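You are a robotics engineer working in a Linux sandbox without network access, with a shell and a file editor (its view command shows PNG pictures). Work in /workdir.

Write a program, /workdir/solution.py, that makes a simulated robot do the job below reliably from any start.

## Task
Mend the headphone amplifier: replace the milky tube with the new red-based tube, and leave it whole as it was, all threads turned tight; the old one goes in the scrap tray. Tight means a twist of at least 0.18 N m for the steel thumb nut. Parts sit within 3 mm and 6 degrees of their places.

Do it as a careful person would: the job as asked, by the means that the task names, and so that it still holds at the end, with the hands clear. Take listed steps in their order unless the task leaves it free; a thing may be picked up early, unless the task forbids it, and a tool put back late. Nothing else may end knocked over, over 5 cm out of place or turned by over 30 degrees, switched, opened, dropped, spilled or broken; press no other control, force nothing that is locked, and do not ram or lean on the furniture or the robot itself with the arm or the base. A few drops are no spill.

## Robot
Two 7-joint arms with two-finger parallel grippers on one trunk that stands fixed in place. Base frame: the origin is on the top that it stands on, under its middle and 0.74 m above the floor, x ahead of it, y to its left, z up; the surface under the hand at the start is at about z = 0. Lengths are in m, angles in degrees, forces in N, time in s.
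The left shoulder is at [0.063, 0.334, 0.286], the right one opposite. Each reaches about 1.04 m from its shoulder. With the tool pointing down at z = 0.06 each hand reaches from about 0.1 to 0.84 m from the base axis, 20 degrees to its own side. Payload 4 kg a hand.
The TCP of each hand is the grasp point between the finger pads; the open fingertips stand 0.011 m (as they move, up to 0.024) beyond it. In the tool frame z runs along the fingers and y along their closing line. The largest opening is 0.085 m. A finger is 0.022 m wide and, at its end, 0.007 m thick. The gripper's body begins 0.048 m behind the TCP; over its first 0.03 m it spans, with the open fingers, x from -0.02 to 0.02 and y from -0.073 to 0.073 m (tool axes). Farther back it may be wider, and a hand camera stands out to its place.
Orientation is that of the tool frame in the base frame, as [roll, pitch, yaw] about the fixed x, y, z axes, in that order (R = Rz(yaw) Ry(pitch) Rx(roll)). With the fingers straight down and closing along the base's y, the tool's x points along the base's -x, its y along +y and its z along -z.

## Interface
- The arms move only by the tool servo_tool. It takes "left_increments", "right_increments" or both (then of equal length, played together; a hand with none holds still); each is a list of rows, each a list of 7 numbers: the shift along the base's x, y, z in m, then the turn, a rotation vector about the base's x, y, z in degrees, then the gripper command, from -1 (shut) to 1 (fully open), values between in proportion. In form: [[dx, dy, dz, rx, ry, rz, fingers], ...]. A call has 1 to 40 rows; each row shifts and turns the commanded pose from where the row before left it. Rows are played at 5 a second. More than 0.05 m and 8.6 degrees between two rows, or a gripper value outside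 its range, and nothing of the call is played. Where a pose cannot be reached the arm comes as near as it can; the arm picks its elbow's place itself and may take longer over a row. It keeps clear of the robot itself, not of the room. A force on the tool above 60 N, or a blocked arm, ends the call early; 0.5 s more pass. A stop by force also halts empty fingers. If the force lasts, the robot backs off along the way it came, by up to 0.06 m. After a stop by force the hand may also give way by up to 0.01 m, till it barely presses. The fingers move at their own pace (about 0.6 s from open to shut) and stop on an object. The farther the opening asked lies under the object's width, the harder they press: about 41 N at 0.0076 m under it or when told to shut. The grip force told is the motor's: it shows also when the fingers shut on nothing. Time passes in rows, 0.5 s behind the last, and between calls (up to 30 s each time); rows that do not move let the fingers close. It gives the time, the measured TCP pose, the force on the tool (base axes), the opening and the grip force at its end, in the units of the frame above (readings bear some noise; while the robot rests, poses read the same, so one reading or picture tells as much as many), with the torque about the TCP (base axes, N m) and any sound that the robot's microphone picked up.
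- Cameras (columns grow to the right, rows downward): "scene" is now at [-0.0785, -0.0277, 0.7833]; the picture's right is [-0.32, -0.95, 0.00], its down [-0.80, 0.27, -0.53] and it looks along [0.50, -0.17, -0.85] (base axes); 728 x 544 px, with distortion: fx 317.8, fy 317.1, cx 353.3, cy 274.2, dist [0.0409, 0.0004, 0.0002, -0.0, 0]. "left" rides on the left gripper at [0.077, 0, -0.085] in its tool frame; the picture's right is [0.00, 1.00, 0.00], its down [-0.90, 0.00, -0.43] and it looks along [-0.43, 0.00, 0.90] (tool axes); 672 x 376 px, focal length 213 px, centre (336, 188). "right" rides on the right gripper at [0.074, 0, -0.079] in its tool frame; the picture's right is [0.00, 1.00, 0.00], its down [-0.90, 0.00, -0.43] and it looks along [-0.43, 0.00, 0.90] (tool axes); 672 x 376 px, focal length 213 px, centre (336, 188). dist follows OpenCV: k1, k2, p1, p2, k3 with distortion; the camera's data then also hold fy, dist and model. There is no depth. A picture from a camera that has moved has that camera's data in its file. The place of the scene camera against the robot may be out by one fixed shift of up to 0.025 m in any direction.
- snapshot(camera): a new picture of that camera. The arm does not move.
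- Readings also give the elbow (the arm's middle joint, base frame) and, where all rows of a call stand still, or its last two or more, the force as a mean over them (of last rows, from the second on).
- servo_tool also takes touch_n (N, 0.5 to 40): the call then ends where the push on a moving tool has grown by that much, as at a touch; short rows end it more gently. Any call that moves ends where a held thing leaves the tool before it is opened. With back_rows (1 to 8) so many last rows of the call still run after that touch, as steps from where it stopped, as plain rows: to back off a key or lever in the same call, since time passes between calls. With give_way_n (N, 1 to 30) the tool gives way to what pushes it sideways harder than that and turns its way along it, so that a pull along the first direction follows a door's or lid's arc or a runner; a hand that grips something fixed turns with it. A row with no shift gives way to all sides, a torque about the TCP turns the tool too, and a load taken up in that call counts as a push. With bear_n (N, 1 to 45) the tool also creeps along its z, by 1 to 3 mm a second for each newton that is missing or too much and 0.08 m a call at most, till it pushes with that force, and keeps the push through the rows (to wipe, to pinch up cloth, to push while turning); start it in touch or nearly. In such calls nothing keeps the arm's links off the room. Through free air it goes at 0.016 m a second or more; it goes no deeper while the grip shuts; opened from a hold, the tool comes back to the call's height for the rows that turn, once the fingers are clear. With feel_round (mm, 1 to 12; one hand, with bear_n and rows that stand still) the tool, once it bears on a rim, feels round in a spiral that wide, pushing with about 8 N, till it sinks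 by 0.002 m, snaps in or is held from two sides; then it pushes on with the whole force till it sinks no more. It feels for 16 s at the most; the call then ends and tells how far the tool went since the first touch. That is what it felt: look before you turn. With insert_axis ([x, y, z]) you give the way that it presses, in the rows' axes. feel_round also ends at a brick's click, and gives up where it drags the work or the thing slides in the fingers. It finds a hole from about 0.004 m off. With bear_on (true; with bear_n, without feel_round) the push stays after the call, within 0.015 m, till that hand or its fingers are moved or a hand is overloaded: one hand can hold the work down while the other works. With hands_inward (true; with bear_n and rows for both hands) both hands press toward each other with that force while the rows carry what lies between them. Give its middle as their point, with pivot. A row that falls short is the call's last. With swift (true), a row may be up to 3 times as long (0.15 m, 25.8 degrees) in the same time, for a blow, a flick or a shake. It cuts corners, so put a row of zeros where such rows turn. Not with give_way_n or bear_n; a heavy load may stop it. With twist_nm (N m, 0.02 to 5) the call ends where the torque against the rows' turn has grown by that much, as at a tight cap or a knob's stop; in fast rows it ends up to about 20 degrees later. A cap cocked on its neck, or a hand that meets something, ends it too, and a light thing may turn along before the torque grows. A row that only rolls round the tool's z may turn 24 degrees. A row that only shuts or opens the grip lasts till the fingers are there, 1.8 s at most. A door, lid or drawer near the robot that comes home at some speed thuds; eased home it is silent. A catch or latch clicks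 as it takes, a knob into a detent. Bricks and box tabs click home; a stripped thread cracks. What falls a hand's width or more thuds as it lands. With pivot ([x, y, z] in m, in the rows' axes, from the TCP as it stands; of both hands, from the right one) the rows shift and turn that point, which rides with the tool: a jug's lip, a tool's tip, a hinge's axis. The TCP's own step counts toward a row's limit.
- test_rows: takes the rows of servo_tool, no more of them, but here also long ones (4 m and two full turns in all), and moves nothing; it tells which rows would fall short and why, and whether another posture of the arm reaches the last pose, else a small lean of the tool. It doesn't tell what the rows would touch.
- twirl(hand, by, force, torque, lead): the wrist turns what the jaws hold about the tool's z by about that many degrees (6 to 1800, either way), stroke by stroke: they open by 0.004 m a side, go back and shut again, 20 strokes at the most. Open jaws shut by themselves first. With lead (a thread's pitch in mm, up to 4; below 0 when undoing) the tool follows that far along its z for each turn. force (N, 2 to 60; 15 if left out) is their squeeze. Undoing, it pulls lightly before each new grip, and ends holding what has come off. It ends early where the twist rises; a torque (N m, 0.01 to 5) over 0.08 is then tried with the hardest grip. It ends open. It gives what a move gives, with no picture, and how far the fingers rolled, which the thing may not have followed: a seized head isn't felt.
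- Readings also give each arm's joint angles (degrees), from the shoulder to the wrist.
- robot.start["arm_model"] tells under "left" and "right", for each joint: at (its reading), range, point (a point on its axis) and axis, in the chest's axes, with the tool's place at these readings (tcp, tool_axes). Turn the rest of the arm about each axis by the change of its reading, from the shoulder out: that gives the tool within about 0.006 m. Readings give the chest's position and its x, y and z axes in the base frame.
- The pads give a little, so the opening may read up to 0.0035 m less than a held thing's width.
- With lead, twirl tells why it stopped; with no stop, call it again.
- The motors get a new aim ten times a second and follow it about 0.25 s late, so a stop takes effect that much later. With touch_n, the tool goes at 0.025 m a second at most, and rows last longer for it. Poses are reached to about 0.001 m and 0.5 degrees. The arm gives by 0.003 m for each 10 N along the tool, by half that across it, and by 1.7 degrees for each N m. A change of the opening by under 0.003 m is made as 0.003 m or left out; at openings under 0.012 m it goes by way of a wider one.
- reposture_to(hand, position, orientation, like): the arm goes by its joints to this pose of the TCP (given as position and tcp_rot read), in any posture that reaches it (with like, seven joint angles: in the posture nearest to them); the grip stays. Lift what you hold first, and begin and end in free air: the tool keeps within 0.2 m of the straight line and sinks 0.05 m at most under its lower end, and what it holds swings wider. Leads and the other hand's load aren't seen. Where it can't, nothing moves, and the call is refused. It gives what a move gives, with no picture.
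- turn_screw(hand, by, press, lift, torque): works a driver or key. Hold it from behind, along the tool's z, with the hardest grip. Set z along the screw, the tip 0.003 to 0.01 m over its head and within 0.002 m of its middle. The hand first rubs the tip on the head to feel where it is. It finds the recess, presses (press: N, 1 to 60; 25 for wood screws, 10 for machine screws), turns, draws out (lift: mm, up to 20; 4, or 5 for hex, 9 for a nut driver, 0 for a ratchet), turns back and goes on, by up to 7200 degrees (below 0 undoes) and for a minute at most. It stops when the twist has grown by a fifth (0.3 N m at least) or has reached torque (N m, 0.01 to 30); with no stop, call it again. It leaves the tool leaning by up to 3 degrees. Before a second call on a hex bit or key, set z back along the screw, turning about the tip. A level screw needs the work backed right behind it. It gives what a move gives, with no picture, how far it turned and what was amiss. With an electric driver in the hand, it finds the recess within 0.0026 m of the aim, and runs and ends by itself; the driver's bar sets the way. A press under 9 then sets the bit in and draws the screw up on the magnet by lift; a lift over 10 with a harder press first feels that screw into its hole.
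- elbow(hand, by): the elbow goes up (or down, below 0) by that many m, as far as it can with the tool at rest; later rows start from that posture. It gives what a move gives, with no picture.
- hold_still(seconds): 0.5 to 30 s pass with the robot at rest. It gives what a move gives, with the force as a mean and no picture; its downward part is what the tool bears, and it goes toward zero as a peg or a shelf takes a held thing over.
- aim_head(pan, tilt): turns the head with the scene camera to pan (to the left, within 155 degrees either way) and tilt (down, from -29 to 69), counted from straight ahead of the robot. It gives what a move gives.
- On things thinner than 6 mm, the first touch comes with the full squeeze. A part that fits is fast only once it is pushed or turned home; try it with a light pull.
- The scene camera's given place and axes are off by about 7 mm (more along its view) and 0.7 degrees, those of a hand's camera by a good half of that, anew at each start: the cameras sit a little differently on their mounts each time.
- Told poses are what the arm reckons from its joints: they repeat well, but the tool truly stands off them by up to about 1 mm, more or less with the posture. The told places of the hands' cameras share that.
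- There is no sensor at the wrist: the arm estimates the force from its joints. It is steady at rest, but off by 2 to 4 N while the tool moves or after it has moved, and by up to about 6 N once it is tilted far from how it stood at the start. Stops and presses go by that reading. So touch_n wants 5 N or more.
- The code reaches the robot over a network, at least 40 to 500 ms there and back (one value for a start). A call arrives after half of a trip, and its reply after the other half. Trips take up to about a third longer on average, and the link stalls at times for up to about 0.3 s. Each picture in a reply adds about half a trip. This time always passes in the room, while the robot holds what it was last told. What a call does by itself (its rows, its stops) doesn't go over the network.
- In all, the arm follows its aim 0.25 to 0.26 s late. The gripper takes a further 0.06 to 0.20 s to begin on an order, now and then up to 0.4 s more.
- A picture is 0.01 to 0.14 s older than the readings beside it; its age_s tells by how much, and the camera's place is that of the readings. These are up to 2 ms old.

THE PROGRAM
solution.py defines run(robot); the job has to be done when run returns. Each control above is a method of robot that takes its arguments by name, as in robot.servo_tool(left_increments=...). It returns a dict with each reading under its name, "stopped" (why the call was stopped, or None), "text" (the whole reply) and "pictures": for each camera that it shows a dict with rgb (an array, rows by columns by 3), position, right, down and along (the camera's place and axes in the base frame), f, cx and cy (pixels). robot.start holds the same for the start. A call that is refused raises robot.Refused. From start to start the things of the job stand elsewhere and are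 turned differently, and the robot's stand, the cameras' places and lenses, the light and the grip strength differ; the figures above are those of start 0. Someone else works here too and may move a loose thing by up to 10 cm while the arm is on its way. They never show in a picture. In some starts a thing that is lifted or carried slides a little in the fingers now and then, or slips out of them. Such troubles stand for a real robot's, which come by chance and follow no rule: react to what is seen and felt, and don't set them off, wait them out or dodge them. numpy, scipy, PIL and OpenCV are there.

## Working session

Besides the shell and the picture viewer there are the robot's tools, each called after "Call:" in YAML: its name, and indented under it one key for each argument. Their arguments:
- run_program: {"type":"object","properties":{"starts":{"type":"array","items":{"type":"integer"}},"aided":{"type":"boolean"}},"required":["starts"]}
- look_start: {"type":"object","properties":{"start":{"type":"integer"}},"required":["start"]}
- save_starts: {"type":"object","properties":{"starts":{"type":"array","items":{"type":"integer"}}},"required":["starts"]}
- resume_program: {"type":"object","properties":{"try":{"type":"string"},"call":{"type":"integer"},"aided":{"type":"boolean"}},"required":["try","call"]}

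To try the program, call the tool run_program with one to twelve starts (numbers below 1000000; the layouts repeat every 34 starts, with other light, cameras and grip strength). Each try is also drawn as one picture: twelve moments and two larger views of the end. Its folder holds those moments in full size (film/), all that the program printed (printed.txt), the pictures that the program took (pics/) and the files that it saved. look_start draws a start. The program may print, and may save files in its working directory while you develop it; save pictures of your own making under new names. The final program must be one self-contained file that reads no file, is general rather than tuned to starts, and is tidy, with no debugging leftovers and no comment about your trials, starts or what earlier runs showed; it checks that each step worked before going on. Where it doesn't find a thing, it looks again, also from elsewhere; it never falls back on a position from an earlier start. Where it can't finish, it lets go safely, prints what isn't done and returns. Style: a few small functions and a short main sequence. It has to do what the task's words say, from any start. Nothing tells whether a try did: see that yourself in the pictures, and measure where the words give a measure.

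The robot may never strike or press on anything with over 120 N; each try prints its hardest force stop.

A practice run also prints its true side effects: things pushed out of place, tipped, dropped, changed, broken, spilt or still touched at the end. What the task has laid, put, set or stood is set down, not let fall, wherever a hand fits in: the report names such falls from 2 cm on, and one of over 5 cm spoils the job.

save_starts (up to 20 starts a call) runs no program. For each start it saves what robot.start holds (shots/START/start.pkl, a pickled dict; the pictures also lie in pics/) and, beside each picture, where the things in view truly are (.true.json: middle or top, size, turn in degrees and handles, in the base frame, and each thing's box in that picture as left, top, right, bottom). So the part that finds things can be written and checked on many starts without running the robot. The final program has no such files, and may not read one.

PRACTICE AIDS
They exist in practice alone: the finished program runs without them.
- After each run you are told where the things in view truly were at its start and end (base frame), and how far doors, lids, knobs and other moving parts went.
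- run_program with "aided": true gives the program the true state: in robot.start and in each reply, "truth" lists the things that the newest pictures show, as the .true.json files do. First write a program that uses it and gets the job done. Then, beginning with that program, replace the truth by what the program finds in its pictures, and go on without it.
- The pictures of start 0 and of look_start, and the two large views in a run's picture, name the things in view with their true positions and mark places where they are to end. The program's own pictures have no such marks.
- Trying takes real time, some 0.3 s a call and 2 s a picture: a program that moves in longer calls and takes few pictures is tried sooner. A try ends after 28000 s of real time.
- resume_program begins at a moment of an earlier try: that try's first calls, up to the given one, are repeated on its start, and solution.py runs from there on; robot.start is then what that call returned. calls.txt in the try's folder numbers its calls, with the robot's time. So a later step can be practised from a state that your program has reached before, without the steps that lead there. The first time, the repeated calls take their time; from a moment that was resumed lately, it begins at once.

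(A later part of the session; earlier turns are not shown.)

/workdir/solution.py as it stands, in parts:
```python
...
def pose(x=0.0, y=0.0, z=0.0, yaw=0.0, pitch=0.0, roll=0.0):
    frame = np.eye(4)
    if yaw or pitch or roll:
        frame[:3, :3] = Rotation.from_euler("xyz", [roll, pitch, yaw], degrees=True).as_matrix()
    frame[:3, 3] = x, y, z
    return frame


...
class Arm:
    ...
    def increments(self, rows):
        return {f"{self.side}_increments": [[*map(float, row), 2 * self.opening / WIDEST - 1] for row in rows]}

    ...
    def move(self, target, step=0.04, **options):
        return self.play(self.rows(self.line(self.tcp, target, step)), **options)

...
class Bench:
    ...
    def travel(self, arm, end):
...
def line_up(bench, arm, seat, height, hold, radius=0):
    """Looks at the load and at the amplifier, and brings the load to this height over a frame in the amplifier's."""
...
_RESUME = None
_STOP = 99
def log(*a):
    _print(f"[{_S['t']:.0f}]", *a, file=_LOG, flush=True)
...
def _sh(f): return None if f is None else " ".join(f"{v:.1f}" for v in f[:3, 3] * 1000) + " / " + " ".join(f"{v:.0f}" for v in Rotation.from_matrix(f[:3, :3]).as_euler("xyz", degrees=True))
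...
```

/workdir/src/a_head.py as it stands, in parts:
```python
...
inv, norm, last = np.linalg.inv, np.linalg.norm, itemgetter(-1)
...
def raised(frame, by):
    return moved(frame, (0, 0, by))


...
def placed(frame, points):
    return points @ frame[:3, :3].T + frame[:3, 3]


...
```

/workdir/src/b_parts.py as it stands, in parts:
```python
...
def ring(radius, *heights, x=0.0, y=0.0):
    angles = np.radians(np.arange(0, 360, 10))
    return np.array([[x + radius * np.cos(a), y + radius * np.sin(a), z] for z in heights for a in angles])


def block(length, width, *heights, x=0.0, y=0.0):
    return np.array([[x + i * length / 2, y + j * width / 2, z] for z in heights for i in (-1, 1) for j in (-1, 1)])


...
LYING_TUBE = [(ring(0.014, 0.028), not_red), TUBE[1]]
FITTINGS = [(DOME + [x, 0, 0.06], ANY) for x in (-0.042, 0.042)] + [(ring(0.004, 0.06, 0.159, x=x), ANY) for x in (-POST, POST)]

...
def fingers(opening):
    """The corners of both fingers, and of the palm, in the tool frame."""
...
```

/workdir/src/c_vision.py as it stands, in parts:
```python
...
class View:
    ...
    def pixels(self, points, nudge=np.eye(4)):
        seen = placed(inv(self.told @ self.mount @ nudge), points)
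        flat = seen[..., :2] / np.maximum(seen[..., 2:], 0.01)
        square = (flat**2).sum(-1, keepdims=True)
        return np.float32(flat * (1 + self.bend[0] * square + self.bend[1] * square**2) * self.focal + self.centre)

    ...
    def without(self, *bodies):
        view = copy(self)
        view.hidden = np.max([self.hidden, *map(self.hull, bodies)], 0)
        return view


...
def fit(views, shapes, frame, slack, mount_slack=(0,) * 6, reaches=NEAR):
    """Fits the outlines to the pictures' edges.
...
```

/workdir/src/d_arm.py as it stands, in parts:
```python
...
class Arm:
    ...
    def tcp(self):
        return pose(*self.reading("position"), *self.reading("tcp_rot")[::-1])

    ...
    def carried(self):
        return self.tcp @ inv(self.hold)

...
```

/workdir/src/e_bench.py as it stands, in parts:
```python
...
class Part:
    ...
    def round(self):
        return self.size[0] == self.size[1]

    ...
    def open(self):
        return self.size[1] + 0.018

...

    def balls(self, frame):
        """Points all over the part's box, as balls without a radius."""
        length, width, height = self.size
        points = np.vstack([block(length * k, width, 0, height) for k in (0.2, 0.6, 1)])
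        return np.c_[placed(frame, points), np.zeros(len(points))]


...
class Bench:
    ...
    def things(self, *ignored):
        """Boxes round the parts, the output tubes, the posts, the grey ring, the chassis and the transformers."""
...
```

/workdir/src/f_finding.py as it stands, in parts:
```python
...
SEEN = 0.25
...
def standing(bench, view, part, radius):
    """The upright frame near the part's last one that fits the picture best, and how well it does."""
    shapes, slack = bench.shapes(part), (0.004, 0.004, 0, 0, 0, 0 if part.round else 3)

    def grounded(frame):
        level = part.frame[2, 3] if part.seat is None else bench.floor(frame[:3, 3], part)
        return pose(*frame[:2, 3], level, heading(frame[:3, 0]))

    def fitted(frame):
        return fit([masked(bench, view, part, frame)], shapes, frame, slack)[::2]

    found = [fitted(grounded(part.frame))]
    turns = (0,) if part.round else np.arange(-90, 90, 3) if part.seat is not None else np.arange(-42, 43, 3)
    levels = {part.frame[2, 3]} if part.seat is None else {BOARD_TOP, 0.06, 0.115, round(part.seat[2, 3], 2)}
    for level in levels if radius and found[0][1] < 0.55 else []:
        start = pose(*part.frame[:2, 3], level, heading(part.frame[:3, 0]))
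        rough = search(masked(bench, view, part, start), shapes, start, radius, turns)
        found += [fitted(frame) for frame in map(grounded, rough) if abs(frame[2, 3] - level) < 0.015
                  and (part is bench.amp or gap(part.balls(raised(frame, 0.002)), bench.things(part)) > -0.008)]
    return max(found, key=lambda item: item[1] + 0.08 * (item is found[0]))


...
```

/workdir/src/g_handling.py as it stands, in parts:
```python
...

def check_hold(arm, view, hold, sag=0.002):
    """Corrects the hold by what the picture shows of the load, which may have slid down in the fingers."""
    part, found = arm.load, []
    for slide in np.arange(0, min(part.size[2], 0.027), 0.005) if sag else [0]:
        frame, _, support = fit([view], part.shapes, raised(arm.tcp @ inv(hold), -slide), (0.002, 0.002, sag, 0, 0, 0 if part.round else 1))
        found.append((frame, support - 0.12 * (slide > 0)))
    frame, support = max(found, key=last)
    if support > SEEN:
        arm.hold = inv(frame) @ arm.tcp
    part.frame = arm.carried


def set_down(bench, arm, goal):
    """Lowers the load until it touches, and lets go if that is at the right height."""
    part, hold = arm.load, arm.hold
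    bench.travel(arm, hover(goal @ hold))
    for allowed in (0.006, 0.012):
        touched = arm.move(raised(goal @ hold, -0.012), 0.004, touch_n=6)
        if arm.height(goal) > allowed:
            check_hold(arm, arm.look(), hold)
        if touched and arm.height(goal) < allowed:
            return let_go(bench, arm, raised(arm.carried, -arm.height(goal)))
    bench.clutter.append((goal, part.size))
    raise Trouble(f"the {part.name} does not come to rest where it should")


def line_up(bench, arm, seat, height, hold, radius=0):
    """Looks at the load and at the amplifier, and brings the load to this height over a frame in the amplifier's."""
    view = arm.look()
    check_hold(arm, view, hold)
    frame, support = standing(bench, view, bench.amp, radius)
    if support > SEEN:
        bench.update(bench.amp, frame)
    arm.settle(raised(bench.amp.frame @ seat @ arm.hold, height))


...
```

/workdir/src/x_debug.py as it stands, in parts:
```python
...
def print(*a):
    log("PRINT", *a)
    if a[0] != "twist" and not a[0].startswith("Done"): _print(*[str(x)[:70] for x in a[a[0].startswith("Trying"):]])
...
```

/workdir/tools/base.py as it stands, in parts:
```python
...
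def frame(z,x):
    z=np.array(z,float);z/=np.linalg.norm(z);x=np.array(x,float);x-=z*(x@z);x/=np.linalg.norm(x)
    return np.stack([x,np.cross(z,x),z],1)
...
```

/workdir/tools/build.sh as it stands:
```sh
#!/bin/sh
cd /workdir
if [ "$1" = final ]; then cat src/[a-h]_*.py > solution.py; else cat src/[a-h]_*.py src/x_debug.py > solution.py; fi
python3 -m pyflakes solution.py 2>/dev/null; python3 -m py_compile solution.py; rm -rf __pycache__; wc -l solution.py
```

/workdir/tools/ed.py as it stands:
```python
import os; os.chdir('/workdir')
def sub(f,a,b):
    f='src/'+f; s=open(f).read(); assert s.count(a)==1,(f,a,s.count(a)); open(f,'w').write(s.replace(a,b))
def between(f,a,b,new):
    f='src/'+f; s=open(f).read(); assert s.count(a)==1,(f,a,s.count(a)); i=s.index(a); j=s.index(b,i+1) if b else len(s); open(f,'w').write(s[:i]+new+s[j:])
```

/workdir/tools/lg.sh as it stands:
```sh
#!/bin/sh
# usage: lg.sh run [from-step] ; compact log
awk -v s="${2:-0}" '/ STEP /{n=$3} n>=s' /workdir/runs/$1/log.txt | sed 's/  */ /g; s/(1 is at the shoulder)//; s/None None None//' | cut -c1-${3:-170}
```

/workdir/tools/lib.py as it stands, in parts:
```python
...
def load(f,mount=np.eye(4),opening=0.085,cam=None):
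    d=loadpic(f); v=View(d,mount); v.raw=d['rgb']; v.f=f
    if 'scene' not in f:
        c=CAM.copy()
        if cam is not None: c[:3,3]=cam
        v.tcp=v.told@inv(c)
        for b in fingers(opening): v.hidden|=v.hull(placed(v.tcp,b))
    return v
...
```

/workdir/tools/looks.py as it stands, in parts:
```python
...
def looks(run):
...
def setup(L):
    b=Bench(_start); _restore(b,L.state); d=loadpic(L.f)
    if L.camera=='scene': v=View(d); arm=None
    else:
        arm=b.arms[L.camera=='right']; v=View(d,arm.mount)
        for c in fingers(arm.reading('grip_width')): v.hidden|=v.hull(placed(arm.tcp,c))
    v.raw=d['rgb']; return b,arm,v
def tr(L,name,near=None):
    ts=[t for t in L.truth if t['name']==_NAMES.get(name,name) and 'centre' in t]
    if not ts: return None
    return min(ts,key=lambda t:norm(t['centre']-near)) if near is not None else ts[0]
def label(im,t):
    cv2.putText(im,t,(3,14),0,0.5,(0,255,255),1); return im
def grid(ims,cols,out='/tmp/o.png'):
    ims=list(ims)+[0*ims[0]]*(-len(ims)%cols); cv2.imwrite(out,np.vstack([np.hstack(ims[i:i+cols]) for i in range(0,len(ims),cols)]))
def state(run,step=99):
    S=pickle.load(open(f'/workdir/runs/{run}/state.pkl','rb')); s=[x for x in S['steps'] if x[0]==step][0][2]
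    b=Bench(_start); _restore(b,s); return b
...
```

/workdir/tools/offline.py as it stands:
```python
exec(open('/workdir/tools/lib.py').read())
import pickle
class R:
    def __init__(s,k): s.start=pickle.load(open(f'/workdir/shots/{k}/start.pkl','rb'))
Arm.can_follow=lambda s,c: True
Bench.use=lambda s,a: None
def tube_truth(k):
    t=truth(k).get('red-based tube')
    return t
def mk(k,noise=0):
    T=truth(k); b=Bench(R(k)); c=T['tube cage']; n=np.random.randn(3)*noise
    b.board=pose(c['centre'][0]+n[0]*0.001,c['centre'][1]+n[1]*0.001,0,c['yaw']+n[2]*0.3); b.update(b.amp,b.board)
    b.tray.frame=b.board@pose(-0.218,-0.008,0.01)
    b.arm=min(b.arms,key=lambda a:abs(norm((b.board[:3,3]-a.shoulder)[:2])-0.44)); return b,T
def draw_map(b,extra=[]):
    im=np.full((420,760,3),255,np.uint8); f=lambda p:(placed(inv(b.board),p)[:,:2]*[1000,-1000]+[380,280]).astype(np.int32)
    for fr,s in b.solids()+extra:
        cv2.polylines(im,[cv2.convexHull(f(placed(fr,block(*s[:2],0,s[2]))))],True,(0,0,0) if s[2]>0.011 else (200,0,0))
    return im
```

```bash
cd /workdir && tools/lg.sh 040_start4 11 170 | head -90; grep -h "survey " runs/040*/log.txt | cut -c1-40
```

```text
[575] STEP 11 transfer new tube
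[575] plan right new tube in_its_seat 0.85 0.5 0.7 60.0 / 0 0 -0 hold 0.0 0.0 62.0 / 180 0 0 
[581] #32 tube 0.39 159.8 -5.8 10.0 / 0 0 -135 err [-0.2 0.5 -0.5]
[581] #32 tube 0.44 160.2 -3.5 10.0 / 0 0 -135 err [-2.2 -0.8 -0.5]
[586] #33 tube 0.38 158.9 -4.3 10.0 / 0 0 -135 err [-0.6 -1.2 -0.5]
[586] #33 tube 0.27 143.6 -17.0 24.4 / -179 89 -145 err [-15.6 3.9 -22.3]
[597] took 0.0256 40.0 q [ 58. 30. -0. 119. 1. 32. -58.] F [0.1 0.3 1.3]
[597] #34 held new tube d 0.4 0.6 62.1 / -180 -0 0 err [-0.3 -0.4 -0.5] tilt 1 w 0.0256
[606] #35 held new tube d -0.4 -0.2 61.1 / -180 -0 0 err [0.5 0.1 0.6] tilt 1 w 0.0256
[606] #35 standing amplifier sup 0.60 0.7 0.9 0.0 / 0 0 -0 err [-0.9 0.2 -0.5] yaw -0.5 
[614] push False from -0.4 -0.1 175.4 / 0 0 -0 to 0.0 0.6 75.9 / -0 -0 0 F [ 0.7 -0.7 1.7]
[614] #36 held new tube d -0.3 0.2 61.6 / -180 -0 0 err [ 0.7 -0.6 -0.1] tilt 1 w 0.0256
[614] #36 standing amplifier sup 0.53 0.6 0.5 0.0 / 0 0 -0 err [-0.6 0.3 -0.5] yaw -0.5 
[618] ! servo_tool ['heard: snap'] [0.3645, -0.1305, 0.1216] [-0.3, -0.6, 3.4] 0.0256
[618] push True from 0.3 0.4 75.7 / -0 -0 0 to -0.7 -0.4 60.0 / 0 0 0 F [-0.3 -0.6 3.4]
[618] let go new tube -0.1 0.1 60.0 / 0 0 -0 F [-0.3 -0.6 3.4] w 0.0256
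[621] #37 standing amplifier sup 0.62 0.4 -0.1 0.0 / 0 0 -0 err [-0.1 0.6 -0.5] yaw -0.5 
[621] STEP 12 transfer shield
[621] plan right shield in_its_seat 0.85 0.4 -0.1 59.0 / 0 0 -0 hold 0.0 0.0 73.0 / 180 0 0 
[627] #38 standing shield sup 0.61 204.4 55.2 10.0 / 0 0 0 err [-0.9 -0.7 -0. ] 
[631] #39 standing shield sup 0.59 204.2 55.1 10.0 / 0 0 0 err [-0.7 -0.8 -0. ] 
[641] took 0.038 40.1 q [ 55. 26. -17. 126. 15. 30. 52.] F [-0.3 0.1 1.8]
[641] #40 held shield d -1.0 -0.2 72.8 / -180 -0 0 err [ 0.3 -0.4 0. ] w 0.038
[649] #41 held shield d -1.0 -0.5 73.0 / -180 -0 0 err [ 0.3 -0.9 -0.6] w 0.038
[649] #41 standing amplifier sup 0.57 0.8 1.1 0.0 / 0 0 -0 err [-1.1 0.1 -0.5] yaw -0.5 
[656] push False from 0.2 -0.0 174.6 / 0 -0 -0 to 0.2 -0.6 94.7 / -0 0 -0 F [ 0.1 -0.2 2.3]
[656] #42 held shield d -2.9 -0.1 74.4 / -180 -0 0 err [ 1.3 -1. -1.7] w 0.038
[656] #42 standing amplifier sup 0.54 0.7 0.5 0.0 / 0 0 -0 err [-0.7 0.5 -0.5] yaw -0.5 
[657] slide servo_tool shield [-1. 2. 2.] tilt 0 z 0.133
[661] push True from 0.1 0.0 94.7 / 0 -0 0 to -0.7 0.5 67.2 / 0 -0 0 F [ 0.9 -0.2 2.8]
[662] #43 held shield d -2.4 -0.2 73.9 / -180 -0 0 err [ 1.2 -1.2 -1.5] w 0.038
[662] #43 standing amplifier sup 0.54 0.4 0.6 0.0 / 0 0 -0 err [-0.5 0.2 -0.5] yaw -0.5 
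[665] push True from 0.3 -0.0 78.5 / 0 0 -0 to 0.2 0.1 67.9 / 0 -0 -0 F [0.9 0. 4.1]
[666] #44 held shield d -2.6 -0.0 73.7 / -180 -0 0 err [ 1.4 -1.1 -1.1] w 0.038
[666] #44 standing amplifier sup 0.53 0.6 0.7 0.0 / 0 0 -0 err [-0.7 0.2 -0.5] yaw -0.5 
[672] push True from 1.0 -0.2 78.2 / 0 -0 0 to 1.5 0.6 68.0 / -0 -0 -0 F [ 2.6 -1.6 1.8]
[673] #45 held shield d -1.7 0.1 73.4 / -180 -0 0 err [ 0.5 0.2 -1.5] tilt 2 w 0.038
[673] #45 standing amplifier sup 0.54 0.7 0.4 0.0 / 0 0 -0 err [-0.6 0.5 -0.5] yaw -0.5 
[679] push True from -1.2 0.5 77.2 / -0 0 -0 to -1.6 0.8 68.8 / 0 0 -0 F [-0.6 -1.6 3.2]
[680] #46 held shield d -1.3 -0.3 73.9 / -180 -0 0 err [ 0.5 -0.5 -0.5] tilt 2 w 0.038
[680] #46 standing amplifier sup 0.55 0.7 0.4 0.0 / 0 0 -0 err [-0.6 0.5 -0.5] yaw -0.6 
[684] push True from -0.5 1.5 79.2 / -0 0 -0 to 0.2 2.1 68.2 / -0 0 -0 F [0.3 0. 3.8]
[685] #47 held shield d -1.7 -0.0 73.7 / -180 -0 0 err [ 0.4 -0.3 -0.8] tilt 2 w 0.038
[685] #47 standing amplifier sup 0.55 0.7 0.4 0.0 / 0 0 -0 err [-0.6 0.5 -0.5] yaw -0.5 
[688] push True from 0.1 -2.0 77.9 / -0 -0 0 to -0.2 -2.5 68.3 / -0 -0 0 F [-0.6 -0.6 2.1]
[689] #48 held shield d -1.5 -0.4 73.3 / -180 -0 0 err [ 0.2 -0.2 -0.2] tilt 2 w 0.038
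[689] #48 standing amplifier sup 0.54 0.6 0.8 0.0 / 0 0 -0 err [-0.8 0.2 -0.5] yaw -0.6 
[693] push True from 2.6 -0.0 78.4 / 0 0 -1 to 2.4 -0.3 67.8 / -0 0 -0 F [ 0.7 -1. 2.5]
[694] #49 held shield d -1.8 -0.2 73.7 / -180 -0 0 err [ 0.2 -0.2 -1.2] tilt 2 w 0.038
[694] #49 standing amplifier sup 0.54 0.6 0.7 0.0 / 0 0 -0 err [-0.7 0.2 -0.5] yaw -0.5 
[698] push True from -2.7 0.1 78.3 / 0 -0 -0 to -3.2 -0.6 68.1 / -0 -0 0 F [-0.4 -1.1 2.1]
[699] #50 held shield d -1.8 -0.5 73.5 / -180 -0 0 err [ 0.2 -0.7 -1.2] tilt 1 w 0.038
[699] #50 standing amplifier sup 0.53 0.6 0.7 0.0 / 0 0 -0 err [-0.8 0.3 -0.5] yaw -0.6 
[702] push True from 1.0 1.2 78.3 / -0 0 -0 to 1.4 1.3 68.0 / -0 0 -0 F [ 0.7 -0.6 3.3]
[703] #51 held shield d -1.7 -0.4 73.0 / -180 -0 0 err [ 0. -0.2 -0.4] tilt 1 w 0.038
[703] #51 standing amplifier sup 0.53 0.7 0.6 0.0 / 0 0 -0 err [-0.7 0.4 -0.5] yaw -0.6 
[707] push True from -1.7 1.1 77.7 / -0 0 -0 to -1.4 2.1 69.0 / -0 0 -0 F [-0.5 0. 3.4]
[708] #52 held shield d -2.0 -0.4 73.5 / -180 -0 0 err [ 0.4 -0.5 -1.2] tilt 1 w 0.038
[708] #52 standing amplifier sup 0.55 0.6 0.5 0.0 / 0 0 -0 err [-0.6 0.4 -0.5] yaw -0.6 
[711] push True from -1.8 -1.4 78.5 / -0 0 -0 to -1.7 -1.6 68.2 / -0 0 -0 F [-0.4 -1.1 1.1]
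[712] #53 held shield d -1.4 -0.5 73.1 / -180 -0 0 err [ 0.1 -1.3 -0.5] tilt 1 w 0.038
[712] #53 standing amplifier sup 0.52 0.8 0.9 0.0 / 0 0 -0 err [-1. 0.2 -0.5] yaw -0.5 
[718] push True from 1.1 -2.0 78.9 / -0 0 -0 to 1.4 -1.8 68.4 / -0 -0 -0 F [-0.7 -0.1 3. ]
[718] #54 held shield d -1.9 -0.1 72.8 / -180 -0 0 err [ 0.4 -0.1 -0.5] tilt 1 w 0.038
[718] #54 standing amplifier sup 0.53 0.7 0.6 0.0 / 0 0 -0 err [-0.7 0.4 -0.5] yaw -0.5 
[724] push True from -0.7 2.6 77.7 / -0 0 -0 to -0.9 2.5 69.2 / -0 0 0 F [0.3 0.4 1.7]
[725] #55 held shield d -1.5 -0.3 73.0 / -180 -0 0 err [ 0.1 -0.4 -0.4] tilt 1 w 0.038
[725] #55 standing amplifier sup 0.52 0.6 0.9 0.0 / 0 0 -0 err [-0.9 0.1 -0.5] yaw -0.6 
[730] push True from 0.1 -2.1 79.5 / 0 -0 -0 to -0.9 -2.6 68.6 / 0 0 -0 F [1. 0.5 4.4]
[730] PRINT Trying again: the shield does not go into its place
[730] plan right shield on_the_mat 0 160.0 -5.0 10.0 / 0 0 -90 hold 1.4 -0.2 73.0 / 180 -0 0 
[744] push True from 159.0 -5.6 99.7 / 0 0 -90 to 159.2 -4.2 9.6 / 0 0 -90 F [-1.5 1.1 3.6]
[744] let go shield 159.8 -4.0 9.6 / 0 0 -90 F [-1.5 1.1 3.6] w 0.038
[746] #56 standing shield sup 0.59 160.1 -4.9 10.0 / 0 0 -90 err [-0.1 0.1 0. ] 
[746] plan right shield in_its_seat 0.85 0.6 0.9 59.0 / 0 0 -0 hold 0.0 0.0 73.0 / 180 0 0 
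[750] #57 standing shield sup 0.57 160.3 -4.7 10.0 / 0 0 -90 err [-0.3 0. 0. ] 
[752] #58 standing shield sup 0.51 160.5 -4.6 10.0 / 0 0 -90 err [-0.5 0.1 0. ] 
[760] took 0.038 39.6 q [ 52. 29. -8. 118. 7. 33. -21.] F [-0.8 0.7 2.7]
[760] #59 held shield d 0.4 0.6 73.4 / 180 -0 0 err [-0.2 -0.2 -0. ] w 0.038
[768] #60 held shield d 0.3 -0.5 74.7 / 180 -0 0 err [ 0.5 -0. -0.8] w 0.038
[768] #60 standing amplifier sup 0.59 0.8 1.1 0.0 / 0 0 -0 err [-1.2 0.1 -0.5] yaw -0.6 
[774] push False from 0.3 -0.1 175.0 / 0 0 0 to 0.0 0.4 94.1 / 0 0 -0 F [ 1.3 -0.4 1.4]
[774] #61 held shield d -1.6 -0.1 75.5 / 180 -0 0 err [ 2. -1.7 -1.7] w 0.038
[774] #61 standing amplifier sup 0.56 0.7 0.8 0.0 / 0 0 -0 err [-0.9 0.3 -0.5] yaw -0.6 
[776] slide servo_tool shield [-2. 2. 2.] tilt 0 z 0.133
[781] push True from 0.8 0.0 93.9 / 0 -0 0 to -0.7 0.3 67.0 / 0 0 -0 F [-0.9 0.2 2.4]
[782] #62 held shield d -1.0 -0.4 74.7 / 180 -0 0 err [ 1.3 -1.7 -0.9] w 0.038
[782] #62 standing amplifier sup 0.54 0.8 0.8 0.0 / 0 0 -0 err [-0.9 0.3 -0.5] yaw -0.5 
[786] push True from -0.0 0.1 77.0 / 0 -0 0 to 0.4 -0.4 67.8 / -0 -0 0 F [ 0.5 -0.6 2.3]
[786] #63 held shield d -1.2 0.3 74.9 / 180 -0 0 err [ 1.5 -1.6 -1.1] w 0.038
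[44] survey 4 365.5 -129.3 0.0 / 0 0 135
[44] survey 4 182.3 -99.9 0.0 / 0 0 -90 
[44] survey 4 232.7 249.3 0.0 / 0 0 -90 
[46] survey 4 183.2 -100.3 0.0 / 0 0 -90
[45] survey 4 183.9 -99.8 0.0 / 0 0 -90 
[52] survey 4 232.8 249.6 0.0 / 0 0 -90 
[47] survey 4 182.6 -100.4 0.0 / 0 0 -90
[46] survey 4 183.2 -100.2 0.0 / 0 0 -90
[46] survey 4 365.0 -130.3 0.0 / 0 0 135
[46] survey 4 182.9 -100.0 0.0 / 0 0 -90
[46] survey 4 182.4 -99.5 0.0 / 0 0 -90 
[52] survey 4 183.1 -100.3 0.0 / 0 0 -90
```

```bash
cd /workdir && tools/lg.sh 040_start4 12 170 | grep -v "standing amp" | awk '$1>="[850]" && $1<="[920]"' | head -24; for d in runs/039_* runs/040_*; do echo -n "$(basename $d) "; awk '/ STEP /{n=$3} n>=11 && n<=17 && /push True/{c[n]++} END{for(i=11;i<=17;i++) printf "%d ", c[i]; print ""}' $d/log.txt; done; grep -h -A14 "STEP 12" runs/040_start0/log.txt | grep "push\|!"
```

```text
[852] push True from -0.3 -2.9 78.1 / -0 0 0 to -0.2 -3.3 68.8 / -0 0 0 F [-1.9 -1.6 2.4]
[853] PRINT Trying again: the shield does not go into its place
[853] plan right shield on_the_mat 0 160.0 -5.0 10.0 / 0 0 30 hold -0.0 -0.0 73.9 / 180 -0 0 
[865] push True from 159.3 -4.4 100.2 / 0 0 30 to 158.7 -5.4 9.6 / 0 0 30 F [0.2 0.1 3.1]
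[865] let go shield 159.4 -5.4 9.6 / 0 0 30 F [0.2 0.1 3.1] w 0.038
[868] #75 standing shield sup 0.66 159.7 -4.6 10.0 / 0 0 30 err [-0.9 -0.4 -0. ] 
[868] plan right shield in_its_seat 0.85 0.7 0.9 59.0 / 0 0 -0 hold 0.0 0.0 73.0 / 180 0 0 
[871] #76 standing shield sup 0.66 159.7 -5.0 10.0 / 0 0 30 err [-0.7 -0.2 -0. ] 
[873] #77 standing shield sup 0.62 159.4 -5.2 10.0 / 0 0 30 err [-0.3 -0.2 -0. ] 
[878] took 0.038 39.7 q [ 41. 31. -23. 118. 21. 35. 86.] F [-1.8 0.9 0.6]
[878] #78 held shield d -1.0 -0.5 73.2 / 180 0 0 err [ 0.5 -1. 0. ] w 0.038
[887] #79 held shield d -0.5 -0.5 73.3 / 180 0 0 err [ 0.3 -0.4 -0.3] w 0.038
[893] push False from 0.1 -0.3 175.0 / -0 0 0 to -0.5 -0.1 94.9 / -0 0 0 F [-1.3 -0.3 2.5]
[893] #80 held shield d -1.0 -0.5 72.8 / 180 0 0 err [-0.2 -1. 0.4] w 0.038
[900] push True from -0.0 0.3 95.2 / -0 0 0 to -0.0 0.4 69.5 / 0 -0 0 F [0.9 0.5 3.9]
[901] #81 held shield d -1.3 -0.2 73.1 / 180 0 0 err [ 0.5 -0.2 -0.3] tilt 1 w 0.038
[904] push True from 0.2 0.6 79.7 / 0 -0 0 to -0.6 0.3 59.2 / 0 -0 0 F [-0.4 -1. 2. ]
[904] let go shield 0.4 0.9 59.2 / 0 -0 -0 F [-0.4 -1. 2. ] w 0.038
[907] STEP 13 transfer retainer bar
[907] plan right retainer bar in_its_seat 0.85 1.5 0.6 138.0 / 0 0 0 hold 0.0 0.0 25.0 / 180 0 0 
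[909] #83 standing retainer bar sup 0.82 0.4 80.5 115.0 / 0 0 -0 err [-1.5 0.5 1. ] yaw -0.4 
[911] #84 standing retainer bar sup 0.83 0.3 80.1 115.0 / 0 0 0 err [-1.2 0.6 1. ] yaw -0.3 
[917] took 0.018 29.3 q [ 15. 14. -18. 129. 7. 38. 97.] F [-1.2 0.8 2.2]
[917] #85 held retainer bar d -0.3 -0.1 25.3 / 180 0 0 err [-0.8 0.3 1. ] yaw -0.5 w 0.018
039_start12 2 1 1 1 1 0 1 
039_start13 1 1 1 1 1 0 1 
039_start16 1 2 1 1 1 0 1 
039_start19 1 2 1 1 1 0 1 
039_start20 1 1 1 1 1 0 1 
039_start21 0 0 0 0 0 0 0 
039_start23 1 2 1 1 1 0 1 
039_start8 1 1 1 1 1 0 1 
040_start0 4 1 1 1 1 0 1 
040_start1 1 1 1 1 1 0 1 
040_start10 1 2 1 1 1 0 1 
040_start14 4 1 1 1 1 0 2 
040_start18 0 0 0 0 0 0 0 
040_start21 1 1 1 1 1 0 1 
040_start22 1 2 1 1 2 0 1 
040_start3 1 1 1 1 1 0 1 
040_start4 1 32 1 1 1 0 1 
040_start5 1 1 1 1 1 0 1 
040_start6 0 0 0 0 0 0 0 
040_start9 1 2 1 1 2 0 1 
[644]    push False from 0.1 -0.5 174.7 / -0 -0 -0 to 0.3 0.3 95.6 / 0 -0 0 F [-0.4 -0.9 -0.7]
[648]    push True from 0.3 0.4 95.9 / 0 -0 0 to -0.5 -0.1 59.5 / -0 0 0 F [ 0.2 -1.4  1.1]
```

```bash
cd /workdir && cat tools/looks.py | head -70; python3 - <<'EOF'
import pickle
s=pickle.load(open('/workdir/runs/040_start4/state.pkl','rb'))
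for t in s['looks'][44]['truth']: print(t)
EOF
```

```text
exec(open('/workdir/tools/offline.py').read())
import warnings; warnings.simplefilter('ignore')
_src=open('/workdir/src/x_debug.py').read()
exec(_src[_src.index('def _restore'):_src.index('class _Proxy')]); exec(_src[_src.index('_NAMES ='):_src.index('def _sh(')])
class Look: pass
_start=R(0)
def looks(run):
    d=f'/workdir/runs/{run}'; S=pickle.load(open(d+'/state.pkl','rb'))
    files=[f for f in sorted(glob.glob(d+'/pics/*.png'),key=lambda f:int(f.split('/')[-1].split('_')[0])) if not f.split('/')[-1].startswith('000_')]
    snaps=[l.split()[0] for l in open(d+'/calls.txt') if 'snapshot' in l]
    byn={int(f.split('/')[-1].split('_')[0]):f for f in files}
    out=[]
    for i,(l,f) in enumerate(zip(S['looks'],files)):
        L=Look(); L.n=i+1; L.run=run; L.f=f; L.__dict__.update(l); out.append(L)
    if len(files)!=len(S['looks']): print('!!',run,len(files),len(S['looks']))
    return out
def setup(L):
    b=Bench(_start); _restore(b,L.state); d=loadpic(L.f)
    if L.camera=='scene': v=View(d); arm=None
    else:
        arm=b.arms[L.camera=='right']; v=View(d,arm.mount)
        for c in fingers(arm.reading('grip_width')): v.hidden|=v.hull(placed(arm.tcp,c))
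    v.raw=d['rgb']; return b,arm,v
def tr(L,name,near=None):
    ts=[t for t in L.truth if t['name']==_NAMES.get(name,name) and 'centre' in t]
    if not ts: return None
    return min(ts,key=lambda t:norm(t['centre']-near)) if near is not None else ts[0]
def label(im,t):
    cv2.putText(im,t,(3,14),0,0.5,(0,255,255),1); return im
def grid(ims,cols,out='/tmp/o.png'):
    ims=list(ims)+[0*ims[0]]*(-len(ims)%cols); cv2.imwrite(out,np.vstack([np.hstack(ims[i:i+cols]) for i in range(0,len(ims),cols)]))
def state(run,step=99):
    S=pickle.load(open(f'/workdir/runs/{run}/state.pkl','rb')); s=[x for x in S['steps'] if x[0]==step][0][2]
    b=Bench(_start); _restore(b,s); return b
def why(b,arm,tcp,opening=0.05,*ign):
    balls=hand_balls(opening); balls[:,:3]=placed(tcp,balls[:,:3]); j=arm.joints(tcp)
    return f"{show(inv(b.board)@tcp).round()} gap {gap(balls,b.solids(*ign))*1000:.1f} low {(balls[:,2]-balls[:,3]).min()*1000:.0f} q {j.round()}"
{'name': 'tube shield', 'centre': [0.361, -0.129, 0.117], 'size': [0.038, 0.038, 0.076], 'yaw': 135.0, 'tilt': 2, 'foot_top_z': [0.078, 0.155]}
{'name': 'retainer bar', 'centre': [0.309, -0.187, 0.118], 'size': [0.162, 0.018, 0.008], 'yaw': 135.0, 'tilt': 0, 'foot_top_z': [0.114, 0.122]}
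{'name': 'tube cage', 'centre': [0.381, -0.373, 0.056], 'size': [0.178, 0.056, 0.092], 'yaw': 135.0, 'tilt': 0, 'foot_top_z': [0.01, 0.102]}
{'name': 'output tube', 'centre': [0.394, -0.16, 0.096], 'size': [0.029, 0.029, 0.071], 'yaw': 135.0, 'tilt': 0, 'foot_top_z': [0.06, 0.131]}
{'name': 'output tube', 'centre': [0.335, -0.101, 0.096], 'size': [0.029, 0.029, 0.071], 'yaw': 135.0, 'tilt': 0, 'foot_top_z': [0.06, 0.131]}
{'name': 'red-based tube', 'centre': [0.365, -0.13, 0.096], 'size': [0.029, 0.029, 0.071], 'yaw': -179.0, 'tilt': 1, 'foot_top_z': [0.06, 0.131]}
{'name': 'steel thumb nut', 'centre': [0.434, -0.321, 0.018], 'size': [0.026, 0.026, 0.015], 'yaw': -30.0, 'tilt': 0, 'foot_top_z': [0.01, 0.025]}
{'name': 'steel thumb nut', 'centre': [0.14, 0.019, 0.018], 'size': [0.026, 0.026, 0.015], 'yaw': -60.0, 'tilt': 0, 'foot_top_z': [0.01, 0.025]}
{'name': 'milky tube', 'centre': [0.521, -0.276, 0.028], 'size': [0.029, 0.029, 0.071], 'yaw': 4.0, 'tilt': 92, 'foot_top_z': [0.01, 0.046]}
{'name': 'scrap', 'top': [0.525, -0.278, 0.014], 'size': [0.124, 0.094], 'yaw': 135.0}
{'name': 'headphone amplifier', 'centre': [0.342, -0.153, 0.085], 'size': [0.22, 0.15, 0.149], 'yaw': 135.0, 'tilt': 0, 'foot_top_z': [0.01, 0.159]}
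{'name': 'black project board', 'centre': [0.311, -0.184, 0.011], 'size': [0.58, 0.27, 0.022], 'yaw': 135.0, 'tilt': 0, 'foot_top_z': [0.0, 0.022]}
{'name': 'scrap tray', 'centre': [0.525, -0.278, 0.023], 'size': [0.13, 0.1, 0.025], 'yaw': 135.0, 'tilt': 0, 'foot_top_z': [0.01, 0.035]}
```

```bash
cd /workdir && cat > /tmp/v.py <<'EOF'
exec(open('/workdir/tools/looks.py').read())
Ls=looks('040_start4')
ims=[]
for n in (31,37,42,45):
    L=Ls[n-1]; b,arm,v=setup(L)
    c=v.pixels(placed(b.amp.frame,np.array([[0,0,0.068]])))[0].astype(int)
    im=cv2.cvtColor(v.raw,cv2.COLOR_RGB2BGR)[max(c[1]-45,0):c[1]+45,c[0]-60:c[0]+60]
    im=cv2.resize(im,(600,450),interpolation=cv2.INTER_CUBIC)
    ims.append(label(im,str(n)))
grid(ims,2)
for L in Ls[41:56]:
    s=tr(L,'shield'); t=tr(L,'new tube'); print(L.n, (np.array(s['centre'])-t['centre'])*1000 if t else None, s['tilt'], t and t['tilt'])
EOF
python3 /tmp/v.py
```

```text
42 [-1.  1. 37.] 0 1
43 [-2.  2. 22.] 0 0
44 [-2.  2. 21.] 0 0
45 [-4.  1. 21.] 2 1
46 [-1. -1. 21.] 2 1
47 [-2. -1. 21.] 2 1
48 [ 0.  1. 21.] 2 1
49 [-3.  2. 21.] 2 1
50 [ 1. -2. 22.] 1 1
51 [-3.  0. 21.] 1 1
52 [-1. -2. 22.] 1 1
53 [ 1.  1. 22.] 1 1
54 [-1.  2. 21.] 1 1
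55 [-3. -2. 21.] 1 1
56 [-109.  117.  -48.] 0 1
```

View /tmp/o.png

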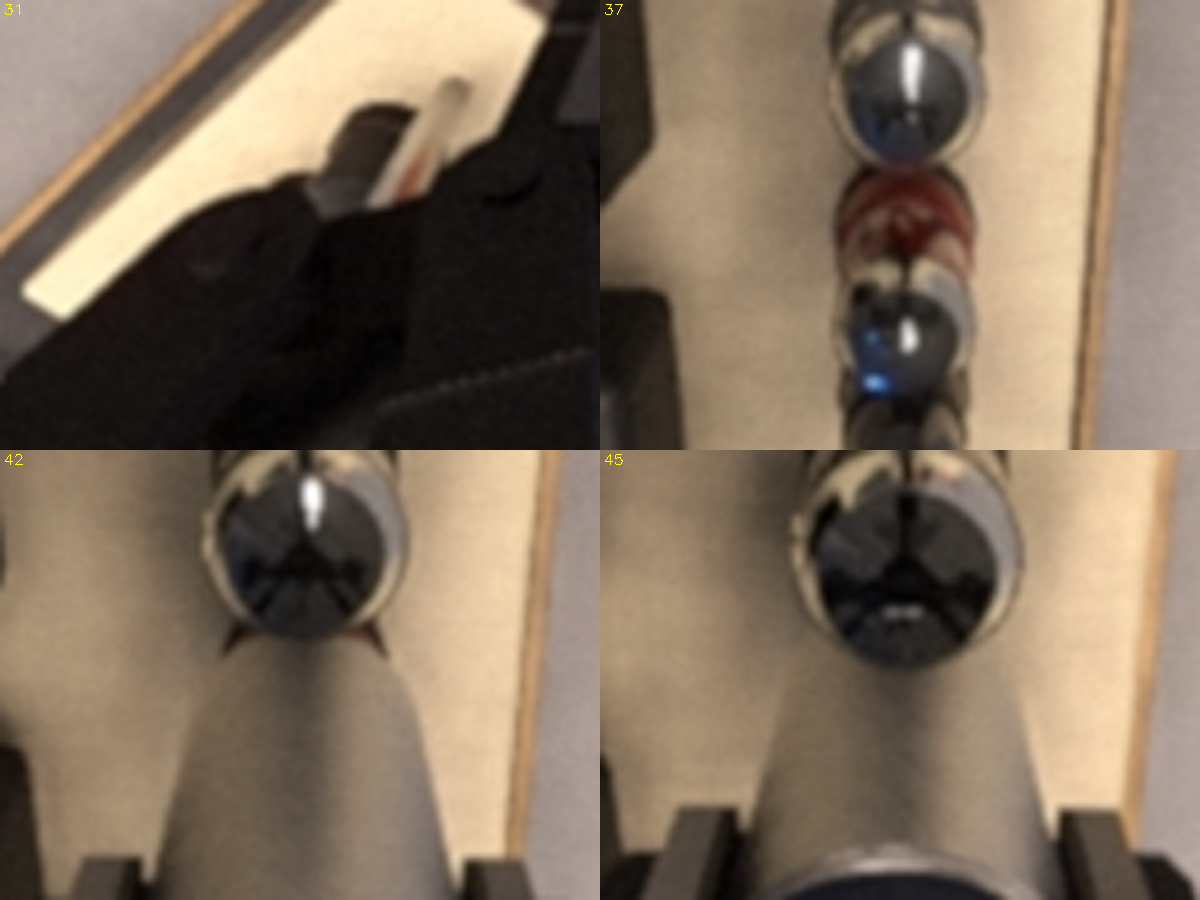

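```bash
cd /workdir && cat tools/resume.py; cat > /tmp/v.py <<'EOF'
exec(open('/workdir/tools/looks.py').read())
import collections
res=collections.defaultdict(list)
def hidden_by(b,view,part,frame):
    foot=frame[2,3]
    return view.without(*(placed(o, block(*s[:2], max(foot - o[2, 3], 0), s[2])) for o,s in b.things(part) if o[2,3]+s[2]>foot+0.004))
def fitt(b,view,part,frame):
    return view.without(*(placed(b.amp.frame,ring(0.015,0.06,0.131,x=x)) for x in (-0.042,0.042))) if frame[2,3]<0.125 else view
for run in sorted(os.path.basename(d) for d in glob.glob('/workdir/runs/039_*')+glob.glob('/workdir/runs/040_*')):
    hold=None;cnt=0
    for L in looks(run):
        if 'line_up' not in L.where: hold=None; continue
        b,arm,v=setup(L)
        if hold is None: hold=arm.hold; cnt=0
        cnt+=1
        if cnt>4: continue
        p=arm.load; t=tr(L,p.name,arm.carried[:3,3])
        if t is None: continue
        row=[]
        for vv in (v,hidden_by(b,v,p,arm.carried),fitt(b,v,p,arm.carried),None):
            arm.hold=hold
            if vv is not None: check_hold(arm,vv,hold)
            c=placed(arm.carried,np.array([0,0,p.size[2]/2]))
            row.append((c-t['centre'])@arm.tcp[:3,:3]*1000)
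        res[p.name.split()[-1],min(cnt,3)].append(row)
for k in sorted(res):
    a=np.array(res[k]); print(k,len(a),*[f"| {a[:,i].mean(0).round(1)} sd {a[:,i].std(0).round(1)}" for i in range(4)])
EOF
python3 /tmp/v.py
```

```text
import sys,pickle,subprocess
run,step=sys.argv[1],int(sys.argv[2])
S=pickle.load(open(f'/workdir/runs/{run}/state.pkl','rb')); s=[x for x in S['steps'] if x[0]==step][0]
subprocess.run('/workdir/tools/build.sh')
t=open('/workdir/solution.py').read().replace('_RESUME = None',f'_RESUME = ({int(sys.argv[3]) if len(sys.argv)>3 else step}, {pickle.dumps(s[2])!r})')
open('/workdir/solution.py','w').write(t)
calls=[l.split() for l in open(f'/workdir/runs/{run}/calls.txt')]
print('call',[c for c in calls if float(c[1])<=s[1]+0.051][-1], s[1], s[3:])Traceback (most recent call last):
  File "/tmp/v.py", line 9, in <module>
    for run in sorted(os.path.basename(d) for d in glob.glob('/workdir/runs/039_*')+glob.glob('/workdir/runs/040_*')):
               ~~~~~~^^^^^^^^^^^^^^^^^^^^^^^^^^^^^^^^^^^^^^^^^^^^^^^^^^^^^^^^^^^^^^^^^^^^^^^^^^^^^^^^^^^^^^^^^^^^^^^^
  File "/tmp/v.py", line 9, in <genexpr>
    for run in sorted(os.path.basename(d) for d in glob.glob('/workdir/runs/039_*')+glob.glob('/workdir/runs/040_*')):
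                      ^^
NameError: name 'os' is not defined. Did you forget to import 'os'?
```

```bash
cd /workdir && sed -i 's/^import collections/import collections,os/' /tmp/v.py && python3 /tmp/v.py
```

```text
('bar', 1) 17 | [0.4 0.1 0.3] sd [0.5 0.5 0.7] | [0.4 0.1 0.3] sd [0.5 0.5 0.7] | [0.4 0.1 0.3] sd [0.5 0.5 0.7] | [ 0.5  0.2 -1. ] sd [0.5 0.6 0.5]
('bar', 2) 17 | [ 0.2  0.2 -0.1] sd [0.5 0.5 0.6] | [ 0.2  0.2 -0.1] sd [0.5 0.5 0.6] | [ 0.2  0.2 -0.1] sd [0.5 0.5 0.6] | [ 0.5  0.2 -0.8] sd [0.4 0.5 0.8]
('cage', 1) 17 | [ 0.1  0.3 -0.4] sd [0.4 0.4 0.3] | [ 0.1  0.3 -0.4] sd [0.4 0.4 0.3] | [ 0.1  0.3 -0.4] sd [0.4 0.4 0.3] | [ 0.3  0.3 -0.6] sd [0.6 0.5 1.2]
('cage', 2) 17 | [ 0.4  0.3 -0.1] sd [0.5 0.7 0.3] | [ 0.3  0.3 -0.3] sd [0.5 0.7 0.3] | [ 0.4  0.3 -0.1] sd [0.5 0.7 0.3] | [ 0.3  0.1 -0.3] sd [0.6 0.8 1.2]
('nut', 1) 34 | [-0.  -0.1 -0. ] sd [0.9 0.4 0.5] | [-0.  -0.1 -0. ] sd [0.9 0.4 0.5] | [-0.  -0.1 -0. ] sd [0.9 0.4 0.5] | [-0.1  0.1  0.1] sd [0.7 0.4 0.6]
('nut', 2) 3 | [-0.9  0.5  0.2] sd [0.8 0.4 0.7] | [-0.9  0.5  0.2] sd [0.8 0.4 0.7] | [-0.9  0.5  0.2] sd [0.8 0.4 0.7] | [-1.1  0.4  0.3] sd [0.8 0.5 1.3]
('shield', 1) 19 | [-0.2  0.1  0.4] sd [0.4 0.4 0.3] | [-0.2  0.1  0.4] sd [0.4 0.4 0.3] | [-0.2  0.1  0.4] sd [0.4 0.4 0.3] | [-0.6  0.1  0.3] sd [0.7 0.5 0.5]
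('shield', 2) 19 | [-0.6  0.2  0.4] sd [0.9 0.4 0.7] | [0.  0.1 0. ] sd [0.5 0.4 0.4] | [-0.   0.2  0. ] sd [0.5 0.4 0.4] | [-0.6  0.1  0.2] sd [0.7 0.5 0.4]
('shield', 3) 11 | [-1.1  0.3  0.5] sd [0.7 0.3 0.7] | [-0.3  0.2 -0.1] sd [0.4 0.4 0.5] | [-0.4  0.1 -0.4] sd [0.3 0.4 0.6] | [-0.6  0.3  0.1] sd [0.6 0.3 0.4]
('tube', 1) 17 | [ 0.2  0.2 -0.9] sd [0.7 0.3 0.5] | [ 0.2  0.2 -0.9] sd [0.7 0.3 0.5] | [ 0.2  0.2 -0.9] sd [0.7 0.3 0.5] | [-0.8  0.3 -0. ] sd [1.  0.7 1.2]
('tube', 2) 17 | [-0.7  0.2 -0.5] sd [1.  0.5 1. ] | [ 0.1  0.  12. ] sd [ 1.2  0.5 13.3] | [-0.1  0.1  3. ] sd [0.9 0.5 8.8] | [-0.8  0.1 -0.1] sd [0.9 0.5 1.1]
('tube', 3) 5 | [-1.2  0.1 -0.1] sd [0.3 0.1 0.5] | [-0.8 -0.   5.5] sd [ 0.8  0.3 10.6] | [-0.5 -0.1  5.6] sd [ 0.8  0.4 10.5] | [-1.5  0.3  0.2] sd [0.4 0.6 0.3]
```

```bash
cd /workdir && cat > /tmp/e.py <<'EOF'
exec(open('/workdir/tools/ed.py').read())
between('g_handling.py','def check_hold(','def set_down(','''def check_hold(arm, view, hold, sag=0.002, in_front=()):
    """Corrects the hold by what the picture shows of the load, which may have slid down in the fingers."""
    def fitted(view, slide):
        return fit([view], part.shapes, raised(arm.tcp @ inv(hold), -slide), (0.002, 0.002, sag, 0, 0, 0 if part.round else 1))

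    part = arm.load
    slides = np.arange(0, min(part.size[2], 0.027), 0.005) if sag else [0]
    slide = max(slides, key=lambda slide: fitted(view, slide)[2] - 0.12 * (slide > 0))
    frame, _, support = fitted(view.without(*in_front), slide)
    if support > SEEN + 0.12 * (slide > 0):
        arm.hold = inv(frame) @ arm.tcp
    part.frame = arm.carried


''')
sub('g_handling.py','''    check_hold(arm, view, hold)
    frame, support = standing''','''    check_hold(arm, view, hold, in_front=[placed(bench.amp.frame, tube) for tube in OUTPUT_TUBES if arm.carried[2, 3] < 0.125])
    frame, support = standing''')
sub('b_parts.py','FITTINGS = [','OUTPUT_TUBES = [ring(0.015, 0.06, 0.131, x=x) for x in (-0.042, 0.042)]\nFITTINGS = [')
sub('e_bench.py','''    def balls(self, frame):
        """Points all over the part's box, as balls without a radius."""
        length, width, height = self.size
        points = np.vstack([block(length * k, width, 0, height) for k in (0.2, 0.6, 1)])
''','''    def balls(self, frame, widths=(0, 1)):
        """Points along the edges and the middle of the part's box, as balls without a radius."""
        length, width, height = self.size
        points = np.vstack([block(length * i, width * j, 0, height) for i in (0.2, 0.6, 1) for j in widths])
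''')
sub('f_finding.py','part.balls(raised(frame, 0.002))','part.balls(raised(frame, 0.002), [1])')
EOF
python3 /tmp/e.py; tools/build.sh; python3 - <<'EOF'
s=open('/tmp/v.py').read()
s=s.replace("for vv in (v,hidden_by(b,v,p,arm.carried),fitt(b,v,p,arm.carried),None):","for vv in ([],[placed(b.amp.frame, tube) for tube in OUTPUT_TUBES if arm.carried[2, 3] < 0.125],None):").replace("check_hold(arm,vv,hold)","check_hold(arm,v,hold,in_front=vv)").replace("range(4)","range(3)")
open('/tmp/v.py','w').write(s)
EOF
python3 /tmp/v.py
```

```text
1323 solution.py
('bar', 1) 17 | [0.4 0.1 0.3] sd [0.5 0.5 0.7] | [0.4 0.1 0.3] sd [0.5 0.5 0.7] | [ 0.5  0.2 -1. ] sd [0.5 0.6 0.5]
('bar', 2) 17 | [ 0.2  0.2 -0.1] sd [0.5 0.5 0.6] | [ 0.2  0.2 -0.1] sd [0.5 0.5 0.6] | [ 0.5  0.2 -0.8] sd [0.4 0.5 0.8]
('cage', 1) 17 | [ 0.1  0.3 -0.4] sd [0.4 0.4 0.3] | [ 0.1  0.3 -0.4] sd [0.4 0.4 0.3] | [ 0.3  0.3 -0.6] sd [0.6 0.5 1.2]
('cage', 2) 17 | [ 0.4  0.3 -0.1] sd [0.5 0.7 0.3] | [ 0.4  0.3 -0.1] sd [0.5 0.7 0.3] | [ 0.3  0.1 -0.3] sd [0.6 0.8 1.2]
('nut', 1) 34 | [-0.  -0.1 -0. ] sd [0.9 0.4 0.5] | [-0.  -0.1 -0. ] sd [0.9 0.4 0.5] | [-0.1  0.1  0.1] sd [0.7 0.4 0.6]
('nut', 2) 3 | [-0.9  0.5  0.2] sd [0.8 0.4 0.7] | [-0.9  0.5  0.2] sd [0.8 0.4 0.7] | [-1.1  0.4  0.3] sd [0.8 0.5 1.3]
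('shield', 1) 19 | [-0.2  0.1  0.4] sd [0.4 0.4 0.3] | [-0.2  0.1  0.4] sd [0.4 0.4 0.3] | [-0.6  0.1  0.3] sd [0.7 0.5 0.5]
('shield', 2) 19 | [-0.6  0.2  0.4] sd [0.9 0.4 0.7] | [-0.   0.2  0. ] sd [0.5 0.4 0.4] | [-0.6  0.1  0.2] sd [0.7 0.5 0.4]
('shield', 3) 11 | [-1.1  0.3  0.5] sd [0.7 0.3 0.7] | [-0.4  0.1 -0.4] sd [0.3 0.4 0.6] | [-0.6  0.3  0.1] sd [0.6 0.3 0.4]
('tube', 1) 17 | [ 0.2  0.2 -0.9] sd [0.7 0.3 0.5] | [ 0.2  0.2 -0.9] sd [0.7 0.3 0.5] | [-0.8  0.3 -0. ] sd [1.  0.7 1.2]
('tube', 2) 17 | [-0.7  0.2 -0.5] sd [1.  0.5 1. ] | [-0.4  0.1 -0.1] sd [0.9 0.5 1.2] | [-0.8  0.1 -0.1] sd [0.9 0.5 1.1]
('tube', 3) 5 | [-1.2  0.1 -0.1] sd [0.3 0.1 0.5] | [-1.  -0.1  0.4] sd [0.6 0.4 0.3] | [-1.5  0.3  0.2] sd [0.4 0.6 0.3]
```

```bash
cd /workdir && python3 tools/resume.py 040_start4 12 && sed -i 's/^_STOP = 99/_STOP = 12/' solution.py && cat >> solution.py <<'EOF'
def put_in(bench, arm, goal):
    part, seat, hold = arm.load, inv(bench.amp.frame) @ goal, arm.hold
    bench.travel(arm, raised(goal @ hold, 0.195 - goal[2, 3]))
    line_up(bench, arm, seat, 0.175 - goal[2, 3], hold, 0.13)
    arm.move(raised(bench.amp.frame @ seat @ arm.hold, part.entry + 0.008), 0.004, touch_n=6)
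    for x, y in ((0.0025, 0), (-0.0025, 0), (0, 0.0025), (0.0015, -0.0015), (0.001, 0), (-0.001, 0), (0, 0.001), (0, -0.001)):
        peck = pose(x, y)
        line_up(bench, arm, seat @ peck, arm.height(goal), hold)
        arm.move(raised(bench.amp.frame @ seat @ peck @ arm.hold, -0.015), 0.003, touch_n=7)
        if arm.height(goal) > 0.0045:
            r = arm.robot.servo_tool(**arm.increments([[0] * 6] * 2), bear_n=8, feel_round=3); arm.reply = r
            log("FEEL", r["stopped"], _sh(inv(bench.amp.frame) @ arm.carried), [l for l in r["text"].split("\n") if not l.startswith(_STD)])
        arm.move(raised(arm.tcp, 0.036 - arm.height(goal)), 0.004)
    raise KeyboardInterrupt if 0 else ValueError
EOF
```

```text
1323 solution.py
call ['281', '621.1', 's', 'servo_tool'] 621.1 (282,)
```

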